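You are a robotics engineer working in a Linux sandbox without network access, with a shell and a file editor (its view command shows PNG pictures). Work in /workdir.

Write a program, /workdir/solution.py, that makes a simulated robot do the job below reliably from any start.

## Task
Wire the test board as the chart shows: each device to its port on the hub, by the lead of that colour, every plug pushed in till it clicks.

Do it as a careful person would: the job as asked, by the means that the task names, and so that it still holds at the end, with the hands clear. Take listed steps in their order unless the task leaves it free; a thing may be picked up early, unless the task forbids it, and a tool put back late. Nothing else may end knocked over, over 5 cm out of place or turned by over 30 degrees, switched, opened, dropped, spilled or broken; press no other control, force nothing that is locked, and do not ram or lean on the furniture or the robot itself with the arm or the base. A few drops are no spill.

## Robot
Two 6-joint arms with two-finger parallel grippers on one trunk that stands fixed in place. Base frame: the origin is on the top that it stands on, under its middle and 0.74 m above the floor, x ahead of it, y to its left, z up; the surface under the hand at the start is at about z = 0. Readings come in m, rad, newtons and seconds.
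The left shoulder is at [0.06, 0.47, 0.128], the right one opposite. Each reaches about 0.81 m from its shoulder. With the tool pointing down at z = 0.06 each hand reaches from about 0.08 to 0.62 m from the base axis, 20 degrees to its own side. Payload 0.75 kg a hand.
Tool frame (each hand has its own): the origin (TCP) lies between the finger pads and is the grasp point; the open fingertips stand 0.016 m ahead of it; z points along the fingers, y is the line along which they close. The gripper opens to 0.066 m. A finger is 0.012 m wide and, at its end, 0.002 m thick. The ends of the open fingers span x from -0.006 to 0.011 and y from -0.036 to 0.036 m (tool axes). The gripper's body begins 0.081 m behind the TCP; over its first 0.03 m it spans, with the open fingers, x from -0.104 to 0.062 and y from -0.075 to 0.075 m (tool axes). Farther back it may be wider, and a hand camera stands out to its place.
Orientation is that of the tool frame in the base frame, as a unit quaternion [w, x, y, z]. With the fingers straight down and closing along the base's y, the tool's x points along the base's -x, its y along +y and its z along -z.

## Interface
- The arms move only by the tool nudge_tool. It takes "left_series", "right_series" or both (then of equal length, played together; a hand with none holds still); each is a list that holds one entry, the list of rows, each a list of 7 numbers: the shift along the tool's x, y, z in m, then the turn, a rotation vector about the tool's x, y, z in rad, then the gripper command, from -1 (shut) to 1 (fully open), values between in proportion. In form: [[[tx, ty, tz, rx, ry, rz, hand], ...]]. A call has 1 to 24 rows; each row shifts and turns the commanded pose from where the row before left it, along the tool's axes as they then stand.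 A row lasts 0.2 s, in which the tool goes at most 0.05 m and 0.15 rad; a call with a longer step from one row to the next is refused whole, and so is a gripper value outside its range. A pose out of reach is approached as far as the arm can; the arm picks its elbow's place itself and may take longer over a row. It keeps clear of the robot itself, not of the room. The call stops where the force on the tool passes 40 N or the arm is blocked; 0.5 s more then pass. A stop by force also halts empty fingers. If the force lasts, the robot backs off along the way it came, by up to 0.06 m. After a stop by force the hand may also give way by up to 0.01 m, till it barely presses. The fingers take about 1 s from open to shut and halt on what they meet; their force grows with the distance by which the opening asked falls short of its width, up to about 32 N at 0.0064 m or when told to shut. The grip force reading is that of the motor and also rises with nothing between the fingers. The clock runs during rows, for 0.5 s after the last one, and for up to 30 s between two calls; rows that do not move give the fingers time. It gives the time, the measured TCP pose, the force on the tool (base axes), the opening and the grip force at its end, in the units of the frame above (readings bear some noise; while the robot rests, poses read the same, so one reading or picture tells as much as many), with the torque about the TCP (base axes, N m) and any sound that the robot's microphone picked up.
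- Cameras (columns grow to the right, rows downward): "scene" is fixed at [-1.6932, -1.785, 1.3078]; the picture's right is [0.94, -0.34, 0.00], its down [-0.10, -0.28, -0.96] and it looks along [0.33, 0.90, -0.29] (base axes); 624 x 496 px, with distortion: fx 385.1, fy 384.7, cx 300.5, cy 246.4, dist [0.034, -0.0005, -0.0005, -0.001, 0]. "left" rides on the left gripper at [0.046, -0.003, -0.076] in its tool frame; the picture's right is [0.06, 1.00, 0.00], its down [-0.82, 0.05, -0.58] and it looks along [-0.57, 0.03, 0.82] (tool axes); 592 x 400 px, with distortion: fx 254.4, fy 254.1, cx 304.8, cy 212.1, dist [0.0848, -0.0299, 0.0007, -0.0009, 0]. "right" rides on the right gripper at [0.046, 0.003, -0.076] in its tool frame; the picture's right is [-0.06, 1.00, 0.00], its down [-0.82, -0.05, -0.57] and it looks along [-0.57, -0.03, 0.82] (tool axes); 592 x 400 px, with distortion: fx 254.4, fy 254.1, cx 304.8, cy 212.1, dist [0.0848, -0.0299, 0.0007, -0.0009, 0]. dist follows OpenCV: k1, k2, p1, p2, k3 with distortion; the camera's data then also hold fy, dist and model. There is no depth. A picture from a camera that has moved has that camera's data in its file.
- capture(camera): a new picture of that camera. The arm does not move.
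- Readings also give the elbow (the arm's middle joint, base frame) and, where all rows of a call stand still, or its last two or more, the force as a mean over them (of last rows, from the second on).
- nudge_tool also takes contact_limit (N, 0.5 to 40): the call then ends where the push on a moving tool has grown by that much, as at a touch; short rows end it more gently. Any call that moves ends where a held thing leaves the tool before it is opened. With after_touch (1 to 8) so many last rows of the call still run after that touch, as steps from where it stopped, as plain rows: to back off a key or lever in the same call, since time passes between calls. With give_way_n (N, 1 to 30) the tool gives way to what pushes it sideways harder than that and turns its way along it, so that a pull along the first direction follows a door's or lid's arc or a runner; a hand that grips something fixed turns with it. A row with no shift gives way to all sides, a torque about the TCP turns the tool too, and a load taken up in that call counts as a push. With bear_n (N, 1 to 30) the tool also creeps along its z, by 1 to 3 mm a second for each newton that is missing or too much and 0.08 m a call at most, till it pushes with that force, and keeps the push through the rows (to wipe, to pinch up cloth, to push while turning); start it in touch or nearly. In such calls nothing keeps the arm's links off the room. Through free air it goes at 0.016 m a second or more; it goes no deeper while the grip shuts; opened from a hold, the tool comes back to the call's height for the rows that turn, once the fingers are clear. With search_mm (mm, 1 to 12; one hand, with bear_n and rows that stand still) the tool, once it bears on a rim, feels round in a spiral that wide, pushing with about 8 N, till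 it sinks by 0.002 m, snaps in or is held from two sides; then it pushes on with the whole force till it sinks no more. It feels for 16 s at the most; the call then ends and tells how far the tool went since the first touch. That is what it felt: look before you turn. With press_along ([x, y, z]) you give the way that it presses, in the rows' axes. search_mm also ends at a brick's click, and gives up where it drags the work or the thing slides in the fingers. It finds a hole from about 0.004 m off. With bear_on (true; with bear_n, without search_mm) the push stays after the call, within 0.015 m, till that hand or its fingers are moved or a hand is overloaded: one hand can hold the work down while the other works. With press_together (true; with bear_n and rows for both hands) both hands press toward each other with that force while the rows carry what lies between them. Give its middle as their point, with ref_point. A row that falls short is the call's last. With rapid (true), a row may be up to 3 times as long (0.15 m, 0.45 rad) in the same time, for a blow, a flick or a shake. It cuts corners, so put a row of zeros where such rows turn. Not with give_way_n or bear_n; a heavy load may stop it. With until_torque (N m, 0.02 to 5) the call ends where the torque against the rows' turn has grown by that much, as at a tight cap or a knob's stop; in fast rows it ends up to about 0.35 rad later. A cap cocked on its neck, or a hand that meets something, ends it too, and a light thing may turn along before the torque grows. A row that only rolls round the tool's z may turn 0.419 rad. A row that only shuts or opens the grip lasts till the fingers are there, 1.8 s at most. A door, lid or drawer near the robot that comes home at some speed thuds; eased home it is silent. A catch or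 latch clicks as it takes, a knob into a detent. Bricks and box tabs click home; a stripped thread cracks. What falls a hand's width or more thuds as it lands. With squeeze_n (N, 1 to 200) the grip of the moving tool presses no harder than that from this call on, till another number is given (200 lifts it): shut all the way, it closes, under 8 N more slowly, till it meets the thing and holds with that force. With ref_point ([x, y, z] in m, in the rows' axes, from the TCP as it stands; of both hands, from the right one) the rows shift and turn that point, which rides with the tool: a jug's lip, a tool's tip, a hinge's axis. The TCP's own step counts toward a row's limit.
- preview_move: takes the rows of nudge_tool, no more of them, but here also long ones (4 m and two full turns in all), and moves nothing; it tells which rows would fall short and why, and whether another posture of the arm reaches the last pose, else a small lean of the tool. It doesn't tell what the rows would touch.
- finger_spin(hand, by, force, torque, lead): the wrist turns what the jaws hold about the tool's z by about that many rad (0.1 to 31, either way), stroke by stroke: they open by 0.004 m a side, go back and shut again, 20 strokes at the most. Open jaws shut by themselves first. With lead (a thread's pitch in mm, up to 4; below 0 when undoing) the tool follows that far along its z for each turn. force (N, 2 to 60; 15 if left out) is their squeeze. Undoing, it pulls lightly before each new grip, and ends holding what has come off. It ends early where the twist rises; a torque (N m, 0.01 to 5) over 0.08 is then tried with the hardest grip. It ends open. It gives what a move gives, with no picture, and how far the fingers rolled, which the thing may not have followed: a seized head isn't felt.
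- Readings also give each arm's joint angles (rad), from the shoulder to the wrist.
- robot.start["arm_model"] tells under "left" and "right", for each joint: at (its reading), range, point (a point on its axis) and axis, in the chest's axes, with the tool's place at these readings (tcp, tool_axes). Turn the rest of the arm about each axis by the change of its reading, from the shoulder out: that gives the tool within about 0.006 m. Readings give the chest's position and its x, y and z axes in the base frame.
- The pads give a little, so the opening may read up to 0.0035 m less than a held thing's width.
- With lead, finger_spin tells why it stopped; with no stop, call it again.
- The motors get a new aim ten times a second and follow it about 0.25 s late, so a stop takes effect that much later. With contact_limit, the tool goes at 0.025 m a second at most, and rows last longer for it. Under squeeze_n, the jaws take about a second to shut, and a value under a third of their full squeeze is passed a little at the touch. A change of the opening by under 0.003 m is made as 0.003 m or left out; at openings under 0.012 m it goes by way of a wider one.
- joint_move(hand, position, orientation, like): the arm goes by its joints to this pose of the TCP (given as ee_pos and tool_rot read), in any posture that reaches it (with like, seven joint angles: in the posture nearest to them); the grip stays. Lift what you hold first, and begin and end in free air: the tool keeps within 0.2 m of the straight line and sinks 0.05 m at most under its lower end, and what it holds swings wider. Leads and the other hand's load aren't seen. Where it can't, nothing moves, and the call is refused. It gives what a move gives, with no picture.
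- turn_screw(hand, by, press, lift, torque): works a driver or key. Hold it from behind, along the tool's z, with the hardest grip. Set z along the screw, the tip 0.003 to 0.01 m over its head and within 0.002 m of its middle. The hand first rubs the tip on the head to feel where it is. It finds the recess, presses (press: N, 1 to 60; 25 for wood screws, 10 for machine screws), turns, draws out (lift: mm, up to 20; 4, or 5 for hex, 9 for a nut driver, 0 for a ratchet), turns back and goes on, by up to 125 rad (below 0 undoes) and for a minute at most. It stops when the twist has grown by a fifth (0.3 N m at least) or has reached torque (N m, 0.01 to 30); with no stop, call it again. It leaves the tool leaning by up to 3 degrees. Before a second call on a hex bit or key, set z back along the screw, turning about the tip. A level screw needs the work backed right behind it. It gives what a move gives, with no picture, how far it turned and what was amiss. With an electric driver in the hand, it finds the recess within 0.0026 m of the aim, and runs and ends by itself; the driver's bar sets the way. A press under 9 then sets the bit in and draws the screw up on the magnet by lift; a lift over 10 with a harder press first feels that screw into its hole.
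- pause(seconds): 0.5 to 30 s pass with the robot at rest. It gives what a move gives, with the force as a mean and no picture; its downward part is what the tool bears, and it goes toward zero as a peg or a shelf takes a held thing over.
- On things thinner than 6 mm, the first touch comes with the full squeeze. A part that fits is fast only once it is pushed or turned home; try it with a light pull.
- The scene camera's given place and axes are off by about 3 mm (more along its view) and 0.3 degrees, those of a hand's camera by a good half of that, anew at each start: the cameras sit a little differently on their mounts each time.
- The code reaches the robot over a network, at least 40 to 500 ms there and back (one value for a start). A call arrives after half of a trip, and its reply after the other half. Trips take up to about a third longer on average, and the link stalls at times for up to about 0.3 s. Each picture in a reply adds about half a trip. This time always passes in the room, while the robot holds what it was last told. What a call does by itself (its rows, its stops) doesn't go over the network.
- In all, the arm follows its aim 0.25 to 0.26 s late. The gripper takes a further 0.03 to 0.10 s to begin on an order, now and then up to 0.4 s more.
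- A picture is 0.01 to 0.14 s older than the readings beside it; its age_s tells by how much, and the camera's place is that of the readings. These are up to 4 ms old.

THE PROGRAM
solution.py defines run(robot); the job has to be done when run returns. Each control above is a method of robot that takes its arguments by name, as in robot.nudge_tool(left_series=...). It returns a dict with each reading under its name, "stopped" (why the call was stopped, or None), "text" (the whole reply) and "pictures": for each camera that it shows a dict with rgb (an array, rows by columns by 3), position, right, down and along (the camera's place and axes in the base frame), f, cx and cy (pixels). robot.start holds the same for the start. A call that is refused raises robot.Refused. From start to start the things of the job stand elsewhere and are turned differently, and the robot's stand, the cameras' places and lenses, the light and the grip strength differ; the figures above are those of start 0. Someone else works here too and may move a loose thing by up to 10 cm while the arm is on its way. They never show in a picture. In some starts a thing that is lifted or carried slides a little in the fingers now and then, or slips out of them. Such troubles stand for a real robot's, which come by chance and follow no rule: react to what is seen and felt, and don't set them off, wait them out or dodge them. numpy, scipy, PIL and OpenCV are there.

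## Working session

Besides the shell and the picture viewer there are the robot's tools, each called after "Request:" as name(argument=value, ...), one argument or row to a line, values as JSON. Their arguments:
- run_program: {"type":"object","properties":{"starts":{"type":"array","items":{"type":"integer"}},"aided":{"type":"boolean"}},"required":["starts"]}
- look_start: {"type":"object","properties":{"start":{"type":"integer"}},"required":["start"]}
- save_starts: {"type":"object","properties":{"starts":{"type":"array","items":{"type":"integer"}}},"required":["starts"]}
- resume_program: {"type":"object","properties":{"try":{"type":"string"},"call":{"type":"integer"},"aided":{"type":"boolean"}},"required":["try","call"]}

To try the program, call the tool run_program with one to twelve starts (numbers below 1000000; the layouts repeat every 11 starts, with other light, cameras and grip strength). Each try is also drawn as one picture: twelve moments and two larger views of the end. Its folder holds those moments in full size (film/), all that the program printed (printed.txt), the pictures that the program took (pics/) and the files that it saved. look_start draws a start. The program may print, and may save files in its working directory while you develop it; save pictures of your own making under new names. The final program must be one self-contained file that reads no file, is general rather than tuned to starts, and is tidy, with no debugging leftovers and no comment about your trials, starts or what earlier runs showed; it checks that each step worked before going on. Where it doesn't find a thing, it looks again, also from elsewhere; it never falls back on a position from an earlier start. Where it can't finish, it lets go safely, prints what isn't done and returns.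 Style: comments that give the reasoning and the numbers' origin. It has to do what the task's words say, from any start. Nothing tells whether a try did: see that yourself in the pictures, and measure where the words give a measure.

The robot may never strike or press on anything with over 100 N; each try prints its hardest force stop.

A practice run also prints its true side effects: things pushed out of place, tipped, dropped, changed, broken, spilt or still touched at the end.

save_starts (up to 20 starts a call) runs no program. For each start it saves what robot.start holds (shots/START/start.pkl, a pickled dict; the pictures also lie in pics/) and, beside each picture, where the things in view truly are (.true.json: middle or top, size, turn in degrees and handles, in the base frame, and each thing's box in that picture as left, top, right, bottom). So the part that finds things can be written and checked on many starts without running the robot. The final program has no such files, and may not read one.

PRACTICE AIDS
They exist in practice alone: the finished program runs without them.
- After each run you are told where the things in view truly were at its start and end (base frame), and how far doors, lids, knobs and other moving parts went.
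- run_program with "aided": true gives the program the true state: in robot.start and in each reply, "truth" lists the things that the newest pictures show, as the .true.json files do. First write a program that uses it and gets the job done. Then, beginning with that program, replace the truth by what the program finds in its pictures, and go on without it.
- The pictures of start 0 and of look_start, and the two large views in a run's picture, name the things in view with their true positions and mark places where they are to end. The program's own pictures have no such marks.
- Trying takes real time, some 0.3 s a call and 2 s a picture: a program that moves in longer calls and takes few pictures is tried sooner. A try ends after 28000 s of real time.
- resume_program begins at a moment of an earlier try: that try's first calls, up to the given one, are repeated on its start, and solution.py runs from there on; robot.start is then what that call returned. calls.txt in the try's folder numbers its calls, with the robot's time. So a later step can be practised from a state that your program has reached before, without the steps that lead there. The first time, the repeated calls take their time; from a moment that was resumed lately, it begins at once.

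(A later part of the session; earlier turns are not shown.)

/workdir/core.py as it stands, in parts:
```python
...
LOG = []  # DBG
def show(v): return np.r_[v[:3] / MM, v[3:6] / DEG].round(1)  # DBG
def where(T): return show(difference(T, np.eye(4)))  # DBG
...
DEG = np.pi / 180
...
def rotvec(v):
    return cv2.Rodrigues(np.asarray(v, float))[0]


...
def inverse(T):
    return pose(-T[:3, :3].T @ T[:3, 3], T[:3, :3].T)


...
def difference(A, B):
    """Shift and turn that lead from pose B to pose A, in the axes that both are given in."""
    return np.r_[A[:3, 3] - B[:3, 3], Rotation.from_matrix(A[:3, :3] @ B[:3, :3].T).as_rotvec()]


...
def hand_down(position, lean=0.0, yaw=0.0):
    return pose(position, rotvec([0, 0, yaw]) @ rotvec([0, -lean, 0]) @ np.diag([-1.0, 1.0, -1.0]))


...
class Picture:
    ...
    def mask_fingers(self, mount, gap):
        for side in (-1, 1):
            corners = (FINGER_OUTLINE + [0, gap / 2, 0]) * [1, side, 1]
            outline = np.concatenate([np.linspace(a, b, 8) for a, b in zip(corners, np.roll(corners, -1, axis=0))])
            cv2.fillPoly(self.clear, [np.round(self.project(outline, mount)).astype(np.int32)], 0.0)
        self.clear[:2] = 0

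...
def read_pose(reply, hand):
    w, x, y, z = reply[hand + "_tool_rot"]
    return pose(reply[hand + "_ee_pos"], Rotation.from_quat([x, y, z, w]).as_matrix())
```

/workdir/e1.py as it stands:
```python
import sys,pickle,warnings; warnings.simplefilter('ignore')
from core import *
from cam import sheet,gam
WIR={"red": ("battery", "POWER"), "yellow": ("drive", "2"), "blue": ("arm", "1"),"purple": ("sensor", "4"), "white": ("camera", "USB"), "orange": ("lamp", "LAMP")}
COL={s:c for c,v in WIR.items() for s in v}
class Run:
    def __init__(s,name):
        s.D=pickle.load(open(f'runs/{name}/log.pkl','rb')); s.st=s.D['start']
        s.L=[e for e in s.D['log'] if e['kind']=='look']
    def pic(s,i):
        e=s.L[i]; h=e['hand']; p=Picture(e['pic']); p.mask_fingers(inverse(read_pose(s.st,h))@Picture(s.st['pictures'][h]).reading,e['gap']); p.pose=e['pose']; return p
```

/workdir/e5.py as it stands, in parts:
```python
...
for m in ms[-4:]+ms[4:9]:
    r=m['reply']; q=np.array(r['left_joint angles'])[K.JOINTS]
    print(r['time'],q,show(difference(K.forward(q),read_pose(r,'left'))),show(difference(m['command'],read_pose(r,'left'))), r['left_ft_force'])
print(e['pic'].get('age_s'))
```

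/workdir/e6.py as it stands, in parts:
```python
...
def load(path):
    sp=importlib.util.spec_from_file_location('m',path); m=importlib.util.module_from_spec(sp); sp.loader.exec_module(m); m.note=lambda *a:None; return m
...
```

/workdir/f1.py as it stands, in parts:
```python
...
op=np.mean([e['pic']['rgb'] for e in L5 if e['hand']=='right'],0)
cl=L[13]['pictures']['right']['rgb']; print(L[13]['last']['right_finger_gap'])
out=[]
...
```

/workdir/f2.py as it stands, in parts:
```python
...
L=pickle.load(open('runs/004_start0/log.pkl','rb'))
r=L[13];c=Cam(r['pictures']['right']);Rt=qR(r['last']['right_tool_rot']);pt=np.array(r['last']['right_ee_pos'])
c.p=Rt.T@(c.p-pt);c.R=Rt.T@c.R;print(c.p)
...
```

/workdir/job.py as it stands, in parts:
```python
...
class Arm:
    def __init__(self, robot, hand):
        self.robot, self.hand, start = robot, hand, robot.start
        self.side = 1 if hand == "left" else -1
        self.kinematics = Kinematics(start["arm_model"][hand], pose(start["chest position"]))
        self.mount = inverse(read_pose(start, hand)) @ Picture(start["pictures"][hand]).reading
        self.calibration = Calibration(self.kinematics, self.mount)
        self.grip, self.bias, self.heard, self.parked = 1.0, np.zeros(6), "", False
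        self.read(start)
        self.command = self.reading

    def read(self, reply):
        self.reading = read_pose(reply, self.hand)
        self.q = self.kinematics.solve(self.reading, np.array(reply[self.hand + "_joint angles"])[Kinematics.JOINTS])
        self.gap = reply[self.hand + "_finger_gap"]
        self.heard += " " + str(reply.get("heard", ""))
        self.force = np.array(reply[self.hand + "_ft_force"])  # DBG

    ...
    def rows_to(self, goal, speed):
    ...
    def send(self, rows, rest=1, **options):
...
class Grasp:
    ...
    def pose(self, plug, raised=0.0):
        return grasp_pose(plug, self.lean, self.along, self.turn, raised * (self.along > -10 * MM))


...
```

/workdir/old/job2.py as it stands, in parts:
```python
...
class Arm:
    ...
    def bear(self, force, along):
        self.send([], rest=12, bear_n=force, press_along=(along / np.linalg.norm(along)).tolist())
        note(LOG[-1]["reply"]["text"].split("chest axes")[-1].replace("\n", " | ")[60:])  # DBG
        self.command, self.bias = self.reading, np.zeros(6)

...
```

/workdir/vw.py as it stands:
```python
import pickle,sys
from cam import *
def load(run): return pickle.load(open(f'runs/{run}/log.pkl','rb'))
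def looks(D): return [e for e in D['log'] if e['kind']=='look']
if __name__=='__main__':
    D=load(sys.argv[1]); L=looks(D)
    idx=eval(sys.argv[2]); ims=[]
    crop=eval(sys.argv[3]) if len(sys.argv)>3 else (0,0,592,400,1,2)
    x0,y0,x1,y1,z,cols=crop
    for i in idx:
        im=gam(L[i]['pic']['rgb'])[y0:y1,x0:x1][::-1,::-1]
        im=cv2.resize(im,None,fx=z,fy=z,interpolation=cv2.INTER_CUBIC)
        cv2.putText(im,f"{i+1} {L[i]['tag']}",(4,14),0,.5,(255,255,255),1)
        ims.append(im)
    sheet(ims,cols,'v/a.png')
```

```bash
cd /workdir && cat > r1.py <<'E'
from e1 import *
import re
R=Run(sys.argv[1]); n=0; c=0; seen=set()
for e in R.D['log']:
    if e['kind']=='look': n+=1; continue
    r=e['reply']
    ks=[k for k in r if k not in {'left_finger_gap', 'right_ft_torque', 'left_tool_rot', 'chest axes', 'text', 'right_ft_force', 'right_elbow', 'right_ee_pos', 'truth', 'left_elbow', 'right_finger_gap', 'left_ee_pos', 'left_joint angles', 'right_joint angles', 'chest position', 'left_grasp_force', 'stopped', 'left_ft_force', 'time', 'left_ft_torque', 'right_grasp_force', 'right_tool_rot','heard'} and 'allow' not in k]
    t=[l for l in r['text'].split('\n') if not re.match(r'(left|right)(_| joints allow)|chest|time|heard|truth',l) and l.strip()]
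    key=re.sub(r'[-\d.]+','',str(t))
    if t and key not in seen:
        seen.add(key); print(n,e['hand'],ks,t,show(difference(read_pose(r,e['hand']),e['command'])),where(e['command']),r[e['hand']+'_joint angles'])
E
python3 r1.py 014_start1 | cut -c1-700;  python3 r1.py 014_start3 | cut -c1-700; python3 r1.py 014_start2 | cut -c1-700
```

```text
33 left ['left hand out of reach, approached as far as the arm can'] ["left hand out of reach, approached as far as the arm can: row 8 (row 8: the arm would meet the robot's body; short by 0.005 m and 0.0 rad)"] [-1.1 -2.8  8.9 -1.1 -0.4 -0.4] [100.5 336.5  81.8 -39.  167.7   3.8] [1.478, -0.628, 0.0, 2.601, -0.141, 1.215, 1.979]
64 right ['right hand out of reach, approached as far as the arm can'] ["right hand out of reach, approached as far as the arm can: row 13 (row 13: the arm would meet the robot's body; short by 0.022 m and 0.017 rad)"] [-3.1  3.1 23.5  1.1 -0.4 -0.1] [  66.5 -362.2   83.6   -2.5  166.8   -5.4] [1.916, -0.745, 0.0, 2.613, -0.208, 1.401, 1.937]
151 right ['stops so far', 'stopped in row 3 (right hand)'] ['stops so far: 1, the hardest at 48 N', 'stopped in row 3 (right hand): the force on the tool passed its limit at 48 N (the readings are from after the stop); the commanded pose is now the measured one'] [-27.3  88.8 175.2   9.4  -4.9   3. ] [ 226.8 -299.7 -146.5   18.2  145.5  -32.6] [1.457, 0.202, 0.0, 2.199, -0.651, 1.127, 2.119]
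151 right ['stops so far'] ['stops so far: 1, the hardest at 48 N'] [-2.3 -1.  -6.4 -1.4  0.1  0. ] [ 203.2 -189.4  151.8   -5.8  175.5   -2.6] [1.161, -0.099, 0.0, 1.969, -0.091, 1.292, 1.117]
232 right ['right hand out of reach, approached as far as the arm can', 'stops so far'] ["right hand out of reach, approached as far as the arm can: row 1 (row 1: the arm would meet the robot's body; short by 0.005 m and 0.0 rad)", 'stops so far: 1, the hardest at 48 N'] [-0.8  6.8 14.8  0.6 -0.2  0. ] [  97.5 -354.5   19.   120.   119.6  -17.3] [1.34, -0.339, 0.0, 2.655, -0.044, 1.075, 2.939]
277 right ['right hand out of reach, approached as far as the arm can', 'stops so far'] ['right hand out of reach, approached as far as the arm can: row 6 (row 6: the arm is stretched; short by 0.004 m and 0.0 rad)', 'stops so far: 1, the hardest at 48 N'] [ 43.8 100.4 184.2   7.2  -6.2  -0.8] [227.2 -47.4 -83.3 -19.4 173.9 -26.2] [1.267, 1.073, 0.0, 0.243, -0.244, 1.92, 1.007]
47 right ['stopped in row 7 (right hand)'] ['stopped in row 7 (right hand): the held thing left the tool; the commanded pose is now the measured one'] [-63.9  28.   41.7   0.3  -0.9  -3.4] [ 353.4 -205.6   46.2    1.   168.6   -2.4] [1.012, 0.093, 0.0, 1.957, -0.234, 1.021, 1.199]
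```

```bash
cd /workdir && python3 vw.py 014_start1 "[11,12,13,14,15,16]" && cp v/a.png v/b.png; sed -n '/45 ===== white camera/,/60 =====/p' runs/014_start3/notes.txt | grep -vE "plan|seen" | cut -c1-140 | head -64;  python3 vw.py 014_start3 "[45,46,47,52,58,61]" "(176,60,436,330,1.5,3)"
```

```text
45 ===== white camera [ -60.1 -244.5    7.1    0.2    0.1   -3.6] 05:00:08
46    again [-2.9  0.3  0.3  0.1 -0.2  0.2] 0.89
46    settled 0 [-0.6 -0.1  0.1  0.3 -0.   0. ] [0.1 0.1 4.4]
46    settled 0 [-0.5 -0.1  0.9  0.4  0.   0. ] [-0.7  1.1  3.7]
46 grip 0.0137 [   1.9    1.7   14.3   -0.8 -159.8   -0. ]
46    back 0 [0.0, 0.0, 0.0, 0.0, 0.0]
47    look front ['camera'] [-0.  0.  0.  0. -0. -0.]
47    held [ 1.2 -0.1 -0.7 -0.   0.   0.2] 0.55 [ 3.  -0.1 -2.5  0.1 -7.4  0. ] 0.66 SLID
47    settled 2 [ 0.  -0.4  0.1 -0.2 -0.  -0.1] [ 2.   0.1 -2.1]
47    again from [-0.   1.2  1. ]
47    settled 0 [-0.5  0.2 -0.3  0.  -0.  -0.1] [-3.4 -1.8 -0.4]
47    again from [-0.   0.8 -1.4]
47    settled 2 [ 0.4 -0.4 -0.5 -0.   0.2  0. ] [-0.1 -0.6  1.7]
47    again from [-0.  -1.9  0.1]
47    push 7 [-8.8 -1.9  0.1  0.   0.6  0.1] [-7.8 -1.3 -1.8] 32
47    push 12 [-9.  -1.2 -0.4 -0.3  0.5 -0.5] [-13.1  -5.3   0.8] 32
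47    push 17 [-9.  -0.9 -0.4 -0.3  0.6 -0.5] [-18.4  -5.5  -2.8] 32
47    push 21 [-9.  -0.7 -0.4 -0.4  0.5 -0.4] [-20.3  -3.2  -1.6] 32
47    pushed [-9.  -0.3 -0.2 -0.3  0.5 -0.1] [-21.4  -3.1  -6.3]
47    eased [-9.1 -0.6 -0.1 -0.3  0.5 -0.3] [ 0.7  1.5 -3.2]
49    look front ['camera'] [-0.1  0.2 -0.1  0.   0.   0. ]
49    held [-0.1 -0.   0.1  0.3  0.  -0.1] 0.59 [-0.1 -0.   0.7  0.3  3.6 -0.1] 0.59 
49    settled 2 [-0.6 -0.  -0.4  0.1  0.   0.2] [ 4.9  2.9 -0.1]
49    again from [-0.  -0.3 -0.9]
49    settled 1 [ 0.6  0.5  0.6  0.  -0.2  0.1] [1.5 0.1 3. ]
49    push 7 [-8.9  0.1  0.2 -0.   0.4  0.1] [-4.9 -2.1 -0.6] 32
49    push 12 [-8.8  0.1 -0.3 -0.   0.2 -0.4] [-7.4  0.9  5.2] 32
49    push 17 [-8.9  0.1 -0.4  0.   0.1 -0.2] [-14.7   1.5   1.7] 32
49    push 21 [-9.   0.2 -0.4  0.   0.3 -0. ] [-22.   -0.4  -1. ] 32
49    pushed [-8.9  0.3 -0.4  0.3  0.3 -0.3] [-17.4   4.   -5.9]
49    eased [-8.7  0.5  1.   0.4  0.  -0.4] [2. 1. 1.]
50 put down [ -90. -252.    7.] 0.2
51 ===== white camera [ -83.2 -253.1    7.1    0.3    0.1    2.5] 05:02:29
52    again [-1.6  0.3  0.4 -0.3 -0.2  2.4] 0.88
52    settled 0 [-0.4  1.9 -1.6  0.1  0.1 -0.3] [-0.4  1.6  3. ]
52    settled 0 [-0.2  0.2 -0.2  0.1  0.   0.2] [-0.5  1.5  2.6]
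52 grip 0.0137 [  -2.8    0.8   13.3   -0.5 -167.9    0.3]
52    back 0 [0.0, 0.0, 0.0, 0.0, 0.0]
53    look front ['camera'] [ 0.1 -0.   0.2 -0.  -0.  -0. ]
53    held [ 1.8 -0.1 -0.5  0.1 -0.  -0.2] 0.39 [  5.4  -0.   -1.5   0.1 -18.   -0.4] 0.57 SLID
53    settled 0 [ 0.  -0.1  0.1  0.1 -0.  -0.2] [-5.  -1.2 -0.6]
53    push 7 [-8.3  0.  -0.4 -0.1  0.6  0. ] [-7.2 -0.7  0.3] 28
53    push 12 [-8.3  0.2 -0.5 -0.1  0.6  0. ] [-9.9  0.1 -2. ] 28
53    push 17 [-8.3  0.2 -0.6 -0.1  0.6  0.2] [-8.5  3.4 -3.1] 28
53    push 21 [-8.2  0.4 -0.2 -0.1  0.4  0.2] [-12.5   5.1  -4.9] 28
53    pushed [-7.9  0.3  0.4  0.   0.3  0.1] [-19.9   2.9  -5.4]
53    eased [-7.5 -0.5  0.8 -0.1  0.2  0.2] [1.  0.1 0.1]
55    look front ['camera'] [ 0.1  0.   0.1 -0.  -0.   0. ]
55    held [-0.1  0.1 -0.3  0.   0.4 -0.4] 0.7 [-0.6 -0.   1.6 -0.1 20.5  0.3] 0.73 
55    settled 1 [ 0.6  0.3 -0.1  0.2 -0.2 -0.3] [ 6.4  3.  -0.9]
55    push 7 [-7.3 -0.3  1.9  0.   0.2  0.4] [-6.5 -0.8 -0.1] 28
55    push 12 [-7.2  0.1  1.4 -0.1  0.4 -0. ] [-13.8  -1.2   4.2] 28
55    push 17 [-7.2  0.2  1.3 -0.1  0.5 -0. ] [-17.6  -0.7   5. ] 28
55    push 21 [-7.6  0.5  1.1 -0.1  0.5  0.2] [-18.2   1.6   2.6] 28
55    pushed [-7.6  0.5  1.1 -0.1  0.5  0.3] [-17.6   3.6   2.1]
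55    eased [-7.5 -0.3  1.  -0.1  0.4  0.3] [ 0.6 -0.5 -2.6]
56 put down [ -90. -252.    7.] 0.2
57 ===== white camera [ -83.6 -252.2    7.1   -0.4    0.     5.6] 05:04:03
58    again [-2.7 -0.   0.4  0.  -0.2  0.9] 0.86
58    settled 0 [ 0.3 -0.2  0.8 -0.  -0.1  0.1] [-0.3  0.3  2.9]
58    settled 0 [-0.3 -0.5  0.7  0.  -0.2 -0. ] [0.5 0.7 3.1]
58 grip 0.0137 [  -3.8    1.8   14.4   -0.4 -168.2   -0.3]
58    back 0 [0.0, 0.0, 0.0, 0.0, 0.0]
59    look front ['camera'] [ 0.  -0.1  0.  -0.  -0.  -0. ]
```

View /workdir/v/b.png

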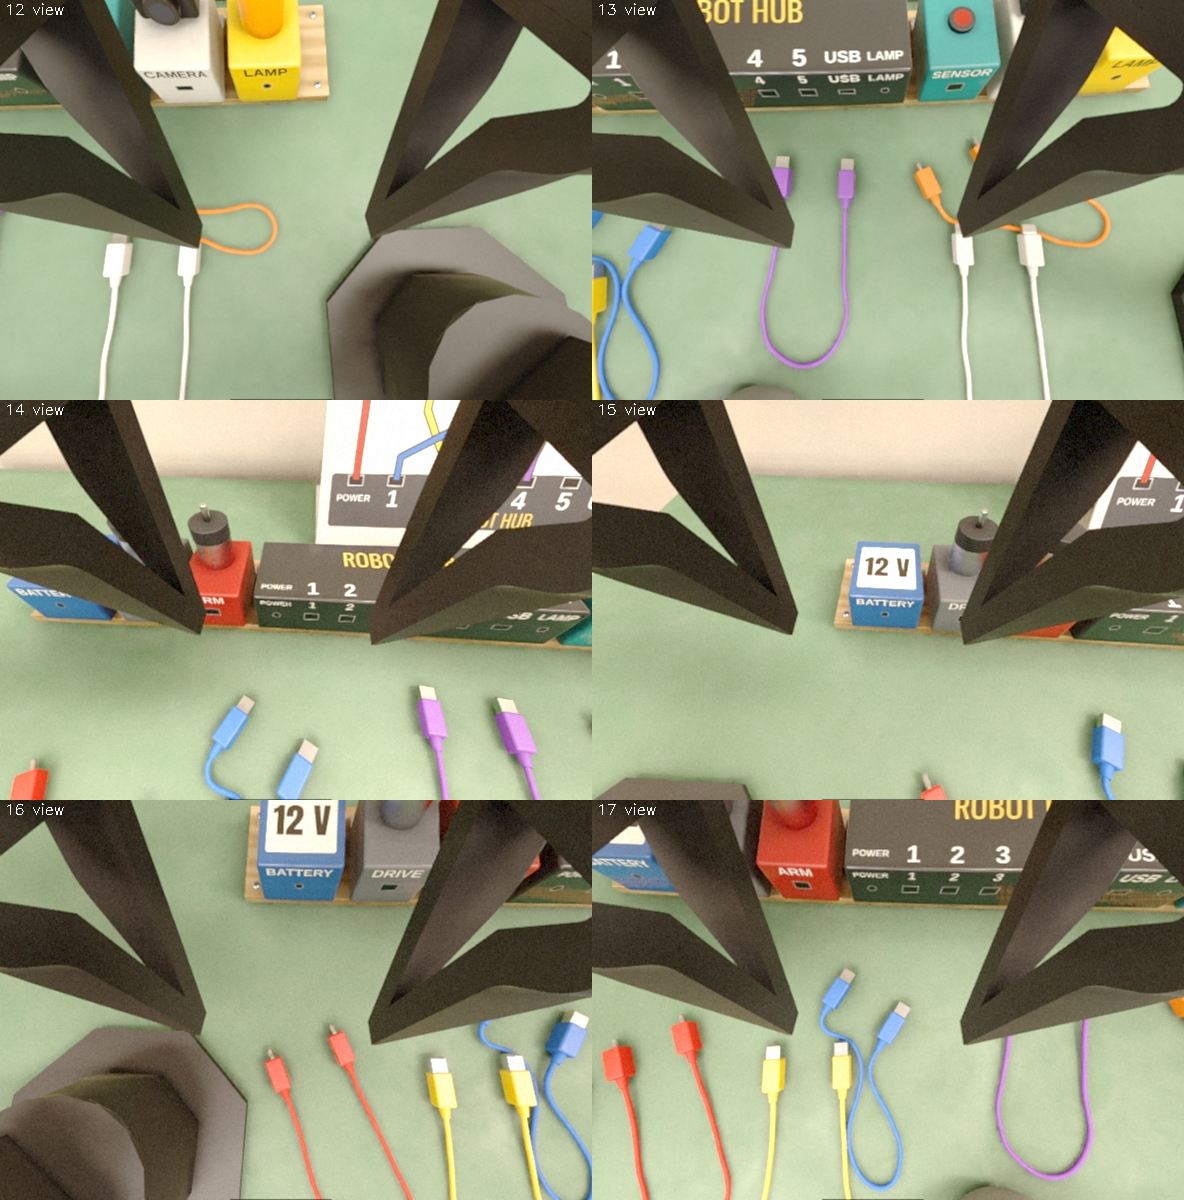

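View /workdir/v/a.png

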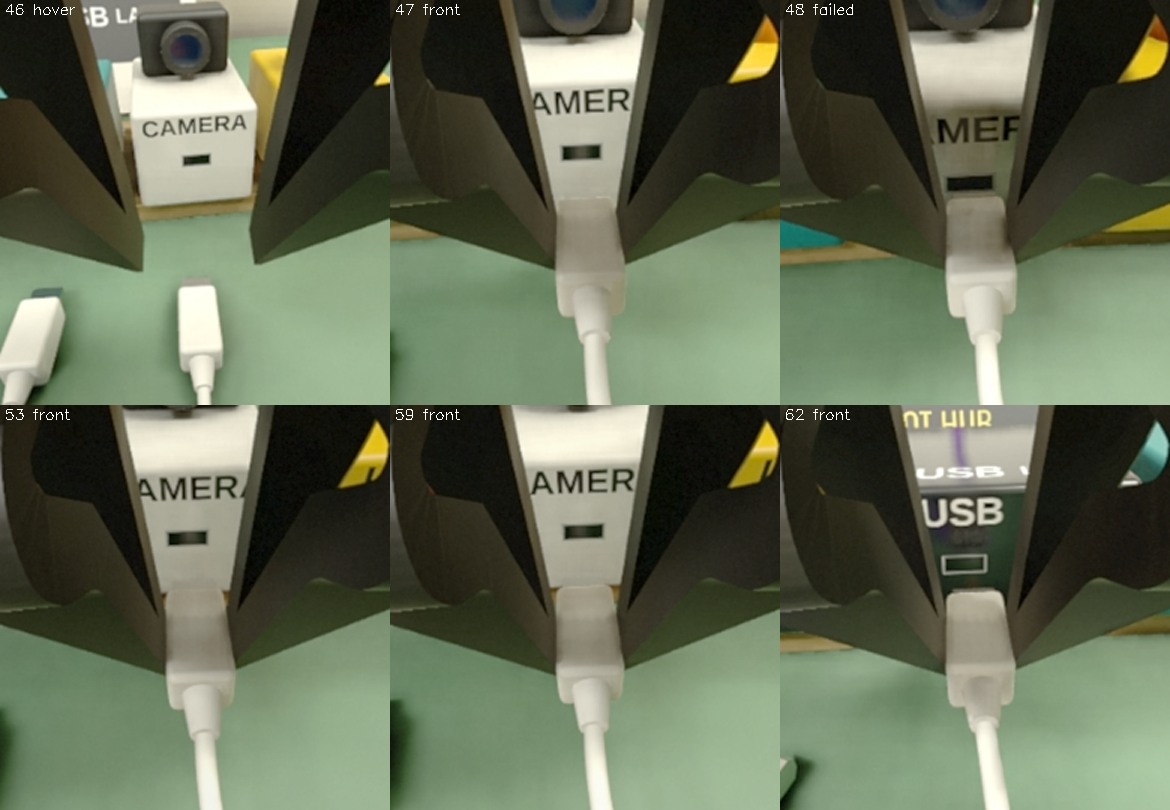

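Request:
save_starts(
  starts=[100,101,102,103,104,105,106,107,108,109,110,111,112,113,114,115,116,117,118,119],
)

```text
shots/100: start.pkl, pics/000_scene.true.json, pics/000_right.true.json, pics/000_left.true.json
shots/101: start.pkl, pics/000_scene.true.json, pics/000_right.true.json, pics/000_left.true.json
shots/102: start.pkl, pics/000_scene.true.json, pics/000_right.true.json, pics/000_left.true.json
shots/103: start.pkl, pics/000_scene.true.json, pics/000_right.true.json, pics/000_left.true.json
shots/104: start.pkl, pics/000_scene.true.json, pics/000_right.true.json, pics/000_left.true.json
shots/105: start.pkl, pics/000_scene.true.json, pics/000_right.true.json, pics/000_left.true.json
shots/106: start.pkl, pics/000_scene.true.json, pics/000_right.true.json, pics/000_left.true.json
shots/107: start.pkl, pics/000_scene.true.json, pics/000_right.true.json, pics/000_left.true.json
shots/108: start.pkl, pics/000_scene.true.json, pics/000_right.true.json, pics/000_left.true.json
shots/109: start.pkl, pics/000_scene.true.json, pics/000_right.true.json, pics/000_left.true.json
shots/110: start.pkl, pics/000_scene.true.json, pics/000_right.true.json, pics/000_left.true.json
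shots/111: start.pkl, pics/000_scene.true.json, pics/000_right.true.json, pics/000_left.true.json
shots/112: start.pkl, pics/000_scene.true.json, pics/000_right.true.json, pics/000_left.true.json
shots/113: start.pkl, pics/000_scene.true.json, pics/000_right.true.json, pics/000_left.true.json
shots/114: start.pkl, pics/000_scene.true.json, pics/000_right.true.json, pics/000_left.true.json
shots/115: start.pkl, pics/000_scene.true.json, pics/000_right.true.json, pics/000_left.true.json
shots/116: start.pkl, pics/000_scene.true.json, pics/000_right.true.json, pics/000_left.true.json
shots/117: start.pkl, pics/000_scene.true.json, pics/000_right.true.json, pics/000_left.true.json
shots/118: start.pkl, pics/000_scene.true.json, pics/000_right.true.json, pics/000_left.true.json
shots/119: start.pkl, pics/000_scene.true.json, pics/000_right.true.json, pics/000_left.true.json
```

Request:
save_starts(
  starts=[120,121,122,123,124,125,126,127,128,129,130,131,132,133,134,135,136,137,138,139],
)

```text
shots/120: start.pkl, pics/000_scene.true.json, pics/000_right.true.json, pics/000_left.true.json
shots/121: start.pkl, pics/000_scene.true.json, pics/000_right.true.json, pics/000_left.true.json
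shots/122: start.pkl, pics/000_scene.true.json, pics/000_right.true.json, pics/000_left.true.json
shots/123: start.pkl, pics/000_scene.true.json, pics/000_right.true.json, pics/000_left.true.json
shots/124: start.pkl, pics/000_scene.true.json, pics/000_right.true.json, pics/000_left.true.json
shots/125: start.pkl, pics/000_scene.true.json, pics/000_right.true.json, pics/000_left.true.json
shots/126: start.pkl, pics/000_scene.true.json, pics/000_right.true.json, pics/000_left.true.json
shots/127: start.pkl, pics/000_scene.true.json, pics/000_right.true.json, pics/000_left.true.json
shots/128: start.pkl, pics/000_scene.true.json, pics/000_right.true.json, pics/000_left.true.json
shots/129: start.pkl, pics/000_scene.true.json, pics/000_right.true.json, pics/000_left.true.json
shots/130: start.pkl, pics/000_scene.true.json, pics/000_right.true.json, pics/000_left.true.json
shots/131: start.pkl, pics/000_scene.true.json, pics/000_right.true.json, pics/000_left.true.json
shots/132: start.pkl, pics/000_scene.true.json, pics/000_right.true.json, pics/000_left.true.json
shots/133: start.pkl, pics/000_scene.true.json, pics/000_right.true.json, pics/000_left.true.json
shots/134: start.pkl, pics/000_scene.true.json, pics/000_right.true.json, pics/000_left.true.json
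shots/135: start.pkl, pics/000_scene.true.json, pics/000_right.true.json, pics/000_left.true.json
shots/136: start.pkl, pics/000_scene.true.json, pics/000_right.true.json, pics/000_left.true.json
shots/137: start.pkl, pics/000_scene.true.json, pics/000_right.true.json, pics/000_left.true.json
shots/138: start.pkl, pics/000_scene.true.json, pics/000_right.true.json, pics/000_left.true.json
shots/139: start.pkl, pics/000_scene.true.json, pics/000_right.true.json, pics/000_left.true.json
```

Request:
save_starts(
  starts=[140,141,142,143,144,145,146,147,148,149,150,151,152,153,154,155,156,157,158,159],
)

```text
shots/140: start.pkl, pics/000_scene.true.json, pics/000_right.true.json, pics/000_left.true.json
shots/141: start.pkl, pics/000_scene.true.json, pics/000_right.true.json, pics/000_left.true.json
shots/142: start.pkl, pics/000_scene.true.json, pics/000_right.true.json, pics/000_left.true.json
shots/143: start.pkl, pics/000_scene.true.json, pics/000_right.true.json, pics/000_left.true.json
shots/144: start.pkl, pics/000_scene.true.json, pics/000_right.true.json, pics/000_left.true.json
shots/145: start.pkl, pics/000_scene.true.json, pics/000_right.true.json, pics/000_left.true.json
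shots/146: start.pkl, pics/000_scene.true.json, pics/000_right.true.json, pics/000_left.true.json
shots/147: start.pkl, pics/000_scene.true.json, pics/000_right.true.json, pics/000_left.true.json
shots/148: start.pkl, pics/000_scene.true.json, pics/000_right.true.json, pics/000_left.true.json
shots/149: start.pkl, pics/000_scene.true.json, pics/000_right.true.json, pics/000_left.true.json
shots/150: start.pkl, pics/000_scene.true.json, pics/000_right.true.json, pics/000_left.true.json
shots/151: start.pkl, pics/000_scene.true.json, pics/000_right.true.json, pics/000_left.true.json
shots/152: start.pkl, pics/000_scene.true.json, pics/000_right.true.json, pics/000_left.true.json
shots/153: start.pkl, pics/000_scene.true.json, pics/000_right.true.json, pics/000_left.true.json
shots/154: start.pkl, pics/000_scene.true.json, pics/000_right.true.json, pics/000_left.true.json
shots/155: start.pkl, pics/000_scene.true.json, pics/000_right.true.json, pics/000_left.true.json
shots/156: start.pkl, pics/000_scene.true.json, pics/000_right.true.json, pics/000_left.true.json
shots/157: start.pkl, pics/000_scene.true.json, pics/000_right.true.json, pics/000_left.true.json
shots/158: start.pkl, pics/000_scene.true.json, pics/000_right.true.json, pics/000_left.true.json
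shots/159: start.pkl, pics/000_scene.true.json, pics/000_right.true.json, pics/000_left.true.json
```

```bash
cd /workdir && cat > solution.py <<'E'
import sys, io, contextlib, re; sys.path.insert(0,'/workdir')
from job import *
def extra(r): return [l for l in r['text'].split('\n') if not re.match(r'(left|right)(_| joints allow)|chest|time|heard|truth',l) and l.strip()]
def run(robot):
    a=Arm(robot,'right')
    def prev(*Ts):
        rows=[];C=a.command
        for T in Ts: rows.append([*difference(inverse(C)@T,np.eye(4)).tolist(),1.0]); C=T
        return robot.preview_move(right_series=[rows])
    def st(t):
        print(t,'cmd',where(a.command)[:3],'read-cmd',show(difference(a.reading,a.command)),extra(LOG[-1]['reply']))
    home=hand_down([0.25,-0.25,0.2])
    a.send(a.rows_to(home,.9)); st('home')
    r=prev(hand_down([0.2,-0.3,0.1])); print({k:v for k,v in r.items() if k!='truth'})
    r=prev(hand_down([0.072,-0.35,0.09])); print({k:v for k,v in r.items() if k!='truth'})
    r=prev(hand_down([0.072,-0.35,0.09]),hand_down([0.2,-0.3,0.1])); print(r['text'])
    bad=hand_down([0.072,-0.37,0.06])
    a.send(a.rows_to(bad,1.5)+a.rows_to(home,1.5)); st('in and out, one call')
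    def resync():
        T=a.reading; q=Rotation.from_matrix(T[:3,:3]).as_quat()
        r=robot.joint_move(hand='right',position=T[:3,3].tolist(),orientation=[q[3],*q[:3]],like=list(LOG[-1]['reply']['right_joint angles'])); t0=LOG[-1]['reply']['time']
        a.read(r); a.command=T; print('resync',show(difference(a.reading,T)),extra(r),r['time']-t0)
    resync(); a.send(a.rows_to(home,.9)); st('home')
    a.send(a.rows_to(bad,.9)); st('in')
    try: resync()
    except robot.Refused as e: print('refused',e); a.command=a.reading
    a.send(a.rows_to(home,.9)); st('home')
    resync(); a.send(a.rows_to(home,.9)); st('home')
    # least distance from the shoulder axis at which each orientation is possible
    out={}
    for bearing in (45,70,90,110):
      for lean,roll,yaw in ((12,0,0),(12,0,30),(12,0,-30),(28,0,0),(-8,0,0),(-20,0,0),(12,12,0),(12,24,0),(12,36,0),(12,-12,0)):
        res=[]
        for back in (0,0.068):
            lo,hi=0.08,0.22
            for _ in range(4):
                m=(lo+hi)/2
                T=pose([.06+m*np.cos(bearing*DEG),-.47+m*np.sin(bearing*DEG),.02],rotvec([0,0,yaw*DEG])@rotvec([-roll*DEG,0,0]))@hand_down([0,0,0],lean*DEG)@pose([0,0,-back])
                t=prev(T)['text']
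                if 'short' in t and 'no row' not in t.lower() and 'none' not in t.lower(): lo=m
                else: hi=m
            res.append(round(hi*1000))
        out.setdefault(bearing,[]).append(((lean,roll,yaw),*res))
      print(bearing,out[bearing])
    for p in ((0.08,0,0.2),(0.05,-.05,0.2),(0.0,-.1,0.2),(0.0,-.2,0.2),(0.12,0,0.02),(0.08,-0.05,0.02),(0.05,-0.1,0.02),(-0.05,-0.2,0.02),(0.1,-.3,.2),(0.15,-.35,.2),(0.2,-.47,.2)):
        print(p,prev(hand_down(p,12*DEG))['text'][:140])
E
```

```text
(no output)
```

Request:
run_program(
  starts=[4],
  aided=true,
)

```text
start 4: the program crashed; ended at 2 s after 5 calls; force stops 0; side effects: none; picture: runs/018_start4/film.png
truly, at the start (base frame, m): red lead middle [0.355, 0.307, 0.003]; red plug middle [0.456, 0.321, 0.007], turned -100.0 degrees; red plug middle [0.445, 0.26, 0.007], turned -100.0 degrees; yellow lead middle [0.255, 0.152, 0.003]; yellow plug middle [0.356, 0.175, 0.007], turned -95.0 degrees; yellow plug middle [0.351, 0.113, 0.007], turned -95.0 degrees; blue lead middle [0.249, -0.014, 0.004]; blue plug middle [0.348, 0.014, 0.007], turned -92.0 degrees; blue plug middle [0.347, -0.048, 0.007], turned -92.0 degrees; purple lead middle [0.35, -0.038, 0.003]; purple plug middle [0.448, -0.005, 0.007], turned -89.0 degrees; purple plug middle [0.449, -0.067, 0.007], turned -89.0 degrees; white lead middle [0.263, -0.172, 0.003]; white plug middle [0.361, -0.198, 0.007], turned -123.0 degrees; white plug middle [0.328, -0.25, 0.007], turned -123.0 degrees; orange lead middle [0.281, -0.373, 0.003]
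truly, at the end (base frame, m): red lead middle [0.355, 0.307, 0.003]; yellow lead middle [0.255, 0.152, 0.003]; yellow plug middle [0.356, 0.175, 0.007], turned -95.0 degrees; yellow plug middle [0.351, 0.113, 0.007], turned -95.0 degrees; blue lead middle [0.249, -0.014, 0.004]; blue plug middle [0.348, 0.014, 0.007], turned -92.0 degrees; blue plug middle [0.347, -0.048, 0.007], turned -92.0 degrees; purple lead middle [0.35, -0.038, 0.003]; purple plug middle [0.448, -0.005, 0.007], turned -89.0 degrees; purple plug middle [0.449, -0.067, 0.007], turned -89.0 degrees; white lead middle [0.263, -0.172, 0.003]; white plug middle [0.361, -0.198, 0.007], turned -123.0 degrees; white plug middle [0.328, -0.25, 0.007], turned -123.0 degrees; orange lead middle [0.281, -0.373, 0.003]; orange plug middle [0.379, -0.347, 0.007], turned -93.0 degrees; orange plug middle [0.376, -0.409, 0.007], turned -93.0 degrees
home cmd [ 250. -250.  200.] read-cmd [ 0.4  2.7 -0.6 -0.   0.1  0.2] []
{'stopped': None, 'text': 'every row is in reach', 'every row is in reach': '', 'pictures': {}}
{'stopped': None, 'text': "right hand would fall short: row 1 (row 1: the arm would meet the robot's body; short by 0.027 m and 0.0 rad; no clear posture reaches the last pose from here; it does with the tool turned by [-0.524, 0.0, 0.0] rad about the base axes)", 'right hand would fall short': "row 1 (row 1: the arm would meet the robot's body; short by 0.027 m and 0.0 rad; no clear posture reaches the last pose from here; it does with the tool turned by [-0.524, 0.0, 0.0] rad about the base axes)", 'pictures': {}}
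right hand would fall short: row 1 (row 1: the arm would meet the robot's body; short by 0.027 m and 0.0 rad; another posture of the arm reaches the last pose)
Traceback (most recent call last):
  File "/workdir/job.py", line 58, in send
    reply = self.robot.nudge_tool(**{self.hand + "_series": [rows[first:first + 24]]}, **options)
Refused: row 3 steps farther than a row can; nothing moved

During handling of the above exception, another exception occurred:

Traceback (most recent call last):
  File "solution.py", line 18, in run
    a.send(a.rows_to(bad,1.5)+a.rows_to(home,1.5)); st('in and out, one call')
    ~~~~~~^^^^^^^^^^^^^^^^^^^^^^^^^^^^^^^^^^^^^^^^
  File "/workdir/job.py", line 61, in send
    raise Stopped(str(refusal))
job.Stopped: row 3 steps farther than a row can; nothing moved
```

```bash
cd /workdir && sed -i 's/,1\.5)/,.9)/g; /print({k:v/d' solution.py && sed -i "s/if 'short' in t and .*: lo=m/if 'short' in t: lo=m/" solution.py && grep -n "lo=m" solution.py
```

```text
38:                if 'short' in t: lo=m
```

Request:
run_program(
  starts=[4],
  aided=true,
)

```text
start 4: the program ran to its end; ended at 40 s after 341 calls; force stops 0; side effects: none; picture: runs/019_start4/film.png
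truly, at the start (base frame, m): red lead middle [0.355, 0.307, 0.003]; red plug middle [0.456, 0.321, 0.007], turned -100.0 degrees; red plug middle [0.445, 0.26, 0.007], turned -100.0 degrees; yellow lead middle [0.255, 0.152, 0.003]; yellow plug middle [0.356, 0.175, 0.007], turned -95.0 degrees; yellow plug middle [0.351, 0.113, 0.007], turned -95.0 degrees; blue lead middle [0.249, -0.014, 0.004]; blue plug middle [0.348, 0.014, 0.007], turned -92.0 degrees; blue plug middle [0.347, -0.048, 0.007], turned -92.0 degrees; purple lead middle [0.35, -0.038, 0.003]; purple plug middle [0.448, -0.005, 0.007], turned -89.0 degrees; purple plug middle [0.449, -0.067, 0.007], turned -89.0 degrees; white lead middle [0.263, -0.172, 0.003]; white plug middle [0.361, -0.198, 0.007], turned -123.0 degrees; white plug middle [0.328, -0.25, 0.007], turned -123.0 degrees; orange lead middle [0.281, -0.373, 0.003]
truly, at the end (base frame, m): red lead middle [0.355, 0.307, 0.003]; yellow lead middle [0.255, 0.152, 0.003]; yellow plug middle [0.356, 0.175, 0.007], turned -95.0 degrees; yellow plug middle [0.351, 0.113, 0.007], turned -95.0 degrees; blue lead middle [0.249, -0.014, 0.004]; blue plug middle [0.348, 0.014, 0.007], turned -92.0 degrees; blue plug middle [0.347, -0.048, 0.007], turned -92.0 degrees; purple lead middle [0.35, -0.038, 0.003]; purple plug middle [0.448, -0.005, 0.007], turned -89.0 degrees; purple plug middle [0.449, -0.067, 0.007], turned -89.0 degrees; white lead middle [0.263, -0.172, 0.003]; white plug middle [0.361, -0.198, 0.007], turned -123.0 degrees; white plug middle [0.328, -0.25, 0.007], turned -123.0 degrees; orange lead middle [0.281, -0.373, 0.003]; orange plug middle [0.379, -0.347, 0.007], turned -93.0 degrees; orange plug middle [0.376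, -0.409, 0.007], turned -93.0 degrees
0.] read-cmd [ 0.5  2.8 -0.4 -0.   0.1  0.2] []
right hand would fall short: row 1 (row 1: the arm would meet the robot's body; short by 0.027 m and 0.0 rad; another posture of the arm reaches the last pose)
in and out, one call cmd [ 250. -250.  200.] read-cmd [-130.9  -87.4 -103.     0.3   -0.5    0. ] ["right hand out of reach, approached as far as the arm can: row 7 (row 7: the arm would meet the robot's body; short by 0.012 m and 0.0 rad)"]
resync [-0.1 -0.8 -0.4  0.   0.  -0.1] [] 0.8999999999999995
home cmd [ 250. -250.  200.] read-cmd [-2.9 -3.3 -6.7 -0.8  0.8  0.1] []
in cmd [  72. -370.   60.] read-cmd [49.3 31.7 36.2 -0.5  0.2 -0. ] ["right hand out of reach, approached as far as the arm can: row 7 (row 7: the arm would meet the robot's body; short by 0.017 m and 0.0 rad)"]
refused it found no way there; nothing moved
home cmd [ 250. -250.  200.] read-cmd [-4.2 -2.5 -4.3 -0.6  0.6 -0. ] []
resync [ 0.1  0.7 -1.  -0.1  0.1  0. ] [] 0.8000000000000007
home cmd [ 250. -250.  200.] read-cmd [-3.6 -1.8 -7.2 -1.1  1.   0. ] []
45 [((12, 0, 0), 185, 167), ((12, 0, 30), 185, 150), ((12, 0, -30), 185, 159), ((28, 0, 0), 211, 185), ((-8, 0, 0), 176, 141), ((-20, 0, 0), 167, 132), ((12, 12, 0), 185, 150), ((12, 24, 0), 176, 141), ((12, 36, 0), 159, 132), ((12, -12, 0), 202, 176)]
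70 [((12, 0, 0), 176, 150), ((12, 0, 30), 176, 159), ((12, 0, -30), 167, 141), ((28, 0, 0), 194, 167), ((-8, 0, 0), 176, 150), ((-20, 0, 0), 167, 141), ((12, 12, 0), 167, 132), ((12, 24, 0), 150, 124), ((12, 36, 0), 150, 115), ((12, -12, 0), 202, 176)]
90 [((12, 0, 0), 185, 159), ((12, 0, 30), 185, 167), ((12, 0, -30), 176, 150), ((28, 0, 0), 185, 159), ((-8, 0, 0), 176, 150), ((-20, 0, 0), 176, 150), ((12, 12, 0), 167, 141), ((12, 24, 0), 159, 132), ((12, 36, 0), 150, 115), ((12, -12, 0), 211, 176)]
110 [((12, 0, 0), 185, 159), ((12, 0, 30), 194, 167), ((12, 0, -30), 176, 141), ((28, 0, 0), 176, 150), ((-8, 0, 0), 185, 167), ((-20, 0, 0), 202, 167), ((12, 12, 0), 167, 141), ((12, 24, 0), 159, 132), ((12, 36, 0), 159, 115), ((12, -12, 0), 202, 176)]
(0.08, 0, 0.2) every row is in reach
(0.05, -0.05, 0.2) every row is in reach
(0.0, -0.1, 0.2) every row is in reach
(0.0, -0.2, 0.2) every row is in reach
(0.12, 0, 0.02) every row is in reach
(0.08, -0.05, 0.02) every row is in reach
(0.05, -0.1, 0.02) every row is in reach
(-0.05, -0.2, 0.02) every row is in reach
(0.1, -0.3, 0.2) every row is in reach
(0.15, -0.35, 0.2) every row is in reach
(0.2, -0.47, 0.2) every row is in reach
```

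```bash
cd /workdir && head -c 900 shots/100/pics/000_left.true.json; echo; cat > col1.py <<'E'
from e1 import *
import json,glob
def shots():
    for d in sorted(glob.glob('shots/*')):
        st=pickle.load(open(d+'/start.pkl','rb'))
        for h in ('left','right'):
            p=Picture(st['pictures'][h]); p.mask_fingers(inverse(read_pose(st,h))@p.reading,.066)
            T=json.load(open(f'{d}/pics/000_{h}.true.json')); T=T if isinstance(T,list) else T.get('things',T)
            yield d,h,p,[t for t in T if t['name'].endswith('plug')]
if __name__=='__main__':
    from collections import defaultdict
    S=defaultdict(list)
    for d,h,p,T in shots():
        rgb=cv2.GaussianBlur(p.rgb,(0,0),.6); hsv=cv2.cvtColor(rgb,cv2.COLOR_RGB2HSV); hue,sat,val=np.moveaxis(hsv,-1,0)
        tab=(hue>70)&(hue<140)&(sat>.14)&(val>40)&(p.clear>0)
        if tab.sum()<500: print(d,h,'no table'); continue
        g=np.median(rgb[tab],0); S['table'].append([*np.median(hsv[tab],0),*g])
        for t in T:
            b=t.get('box') or t.get('bbox'); u,v=(b[0]+b[2])//2,(b[1]+b[3])//2; u=int(u);v=int(v)
            if not(12<u<580 and 12<v<388) or p.clear[v-10:v+10,u-8:u+8].min()<1: continue
            S[t['name']].append([*np.median(hsv[v-3:v+1,u-1:u+2].reshape(-1,3),0),*np.median(rgb[v-3:v+1,u-1:u+2].reshape(-1,3),0),*g])
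    pickle.dump(dict(S),open('col.pkl','wb'))
    np.set_printoptions(precision=2)
    for k,v in S.items():
        v=np.array(v); v[:,0]=(v[:,0]+30)%360-30; print(k,len(v),*[np.percentile(v[:,i],[0,3,50,97,100]) for i in range(3)])
E
python3 col1.py
```

```text
{"time_s": 0.0, "things": [{"name": "yellow lead", "centre": [0.032, 0.159, 0.003], "corners": [[-0.018, 0.18, 0.002], [-0.017, 0.13, 0.002], [0.11, 0.136, 0.007], [0.104, 0.198, 0.007]], "top_z": 0.007}, {"name": "blue plug", "centre": [0.175, 0.094, 0.007], "size": [0.015, 0.014, 0.05], "yaw": -119.0, "tilt": 90, "foot_top_z": [0.0, 0.014]}, {"name": "purple lead", "centre": [0.123, -0.039, 0.003], "corners": [[0.068, -0.059, 0.002], [0.195, -0.077, 0.007], [0.2, -0.015, 0.007], [0.077, -0.01, 0.002]], "top_z": 0.007}, {"name": "purple plug", "centre": [0.223, -0.017, 0.007], "size": [0.015, 0.014, 0.05], "yaw": -95.0, "tilt": 90, "foot_top_z": [0.0, 0.014]}, {"name": "purple plug", "centre": [0.218, -0.079, 0.007], "size": [0.015, 0.014, 0.05], "yaw": -95.0, "tilt": 90, "foot_top_z": [0.0, 0.014]}, {"name": "white lead", "centre": [0.052, -0.21, 0.003], "corners": [[-0.006, -0.229, 0.Traceback (most recent call last):
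  File "/workdir/col1.py", line 19, in <module>
    b=t.get('box') or t.get('bbox'); u,v=(b[0]+b[2])//2,(b[1]+b[3])//2; u=int(u);v=int(v)
                                          ~^^^
TypeError: 'NoneType' object is not subscriptable
```

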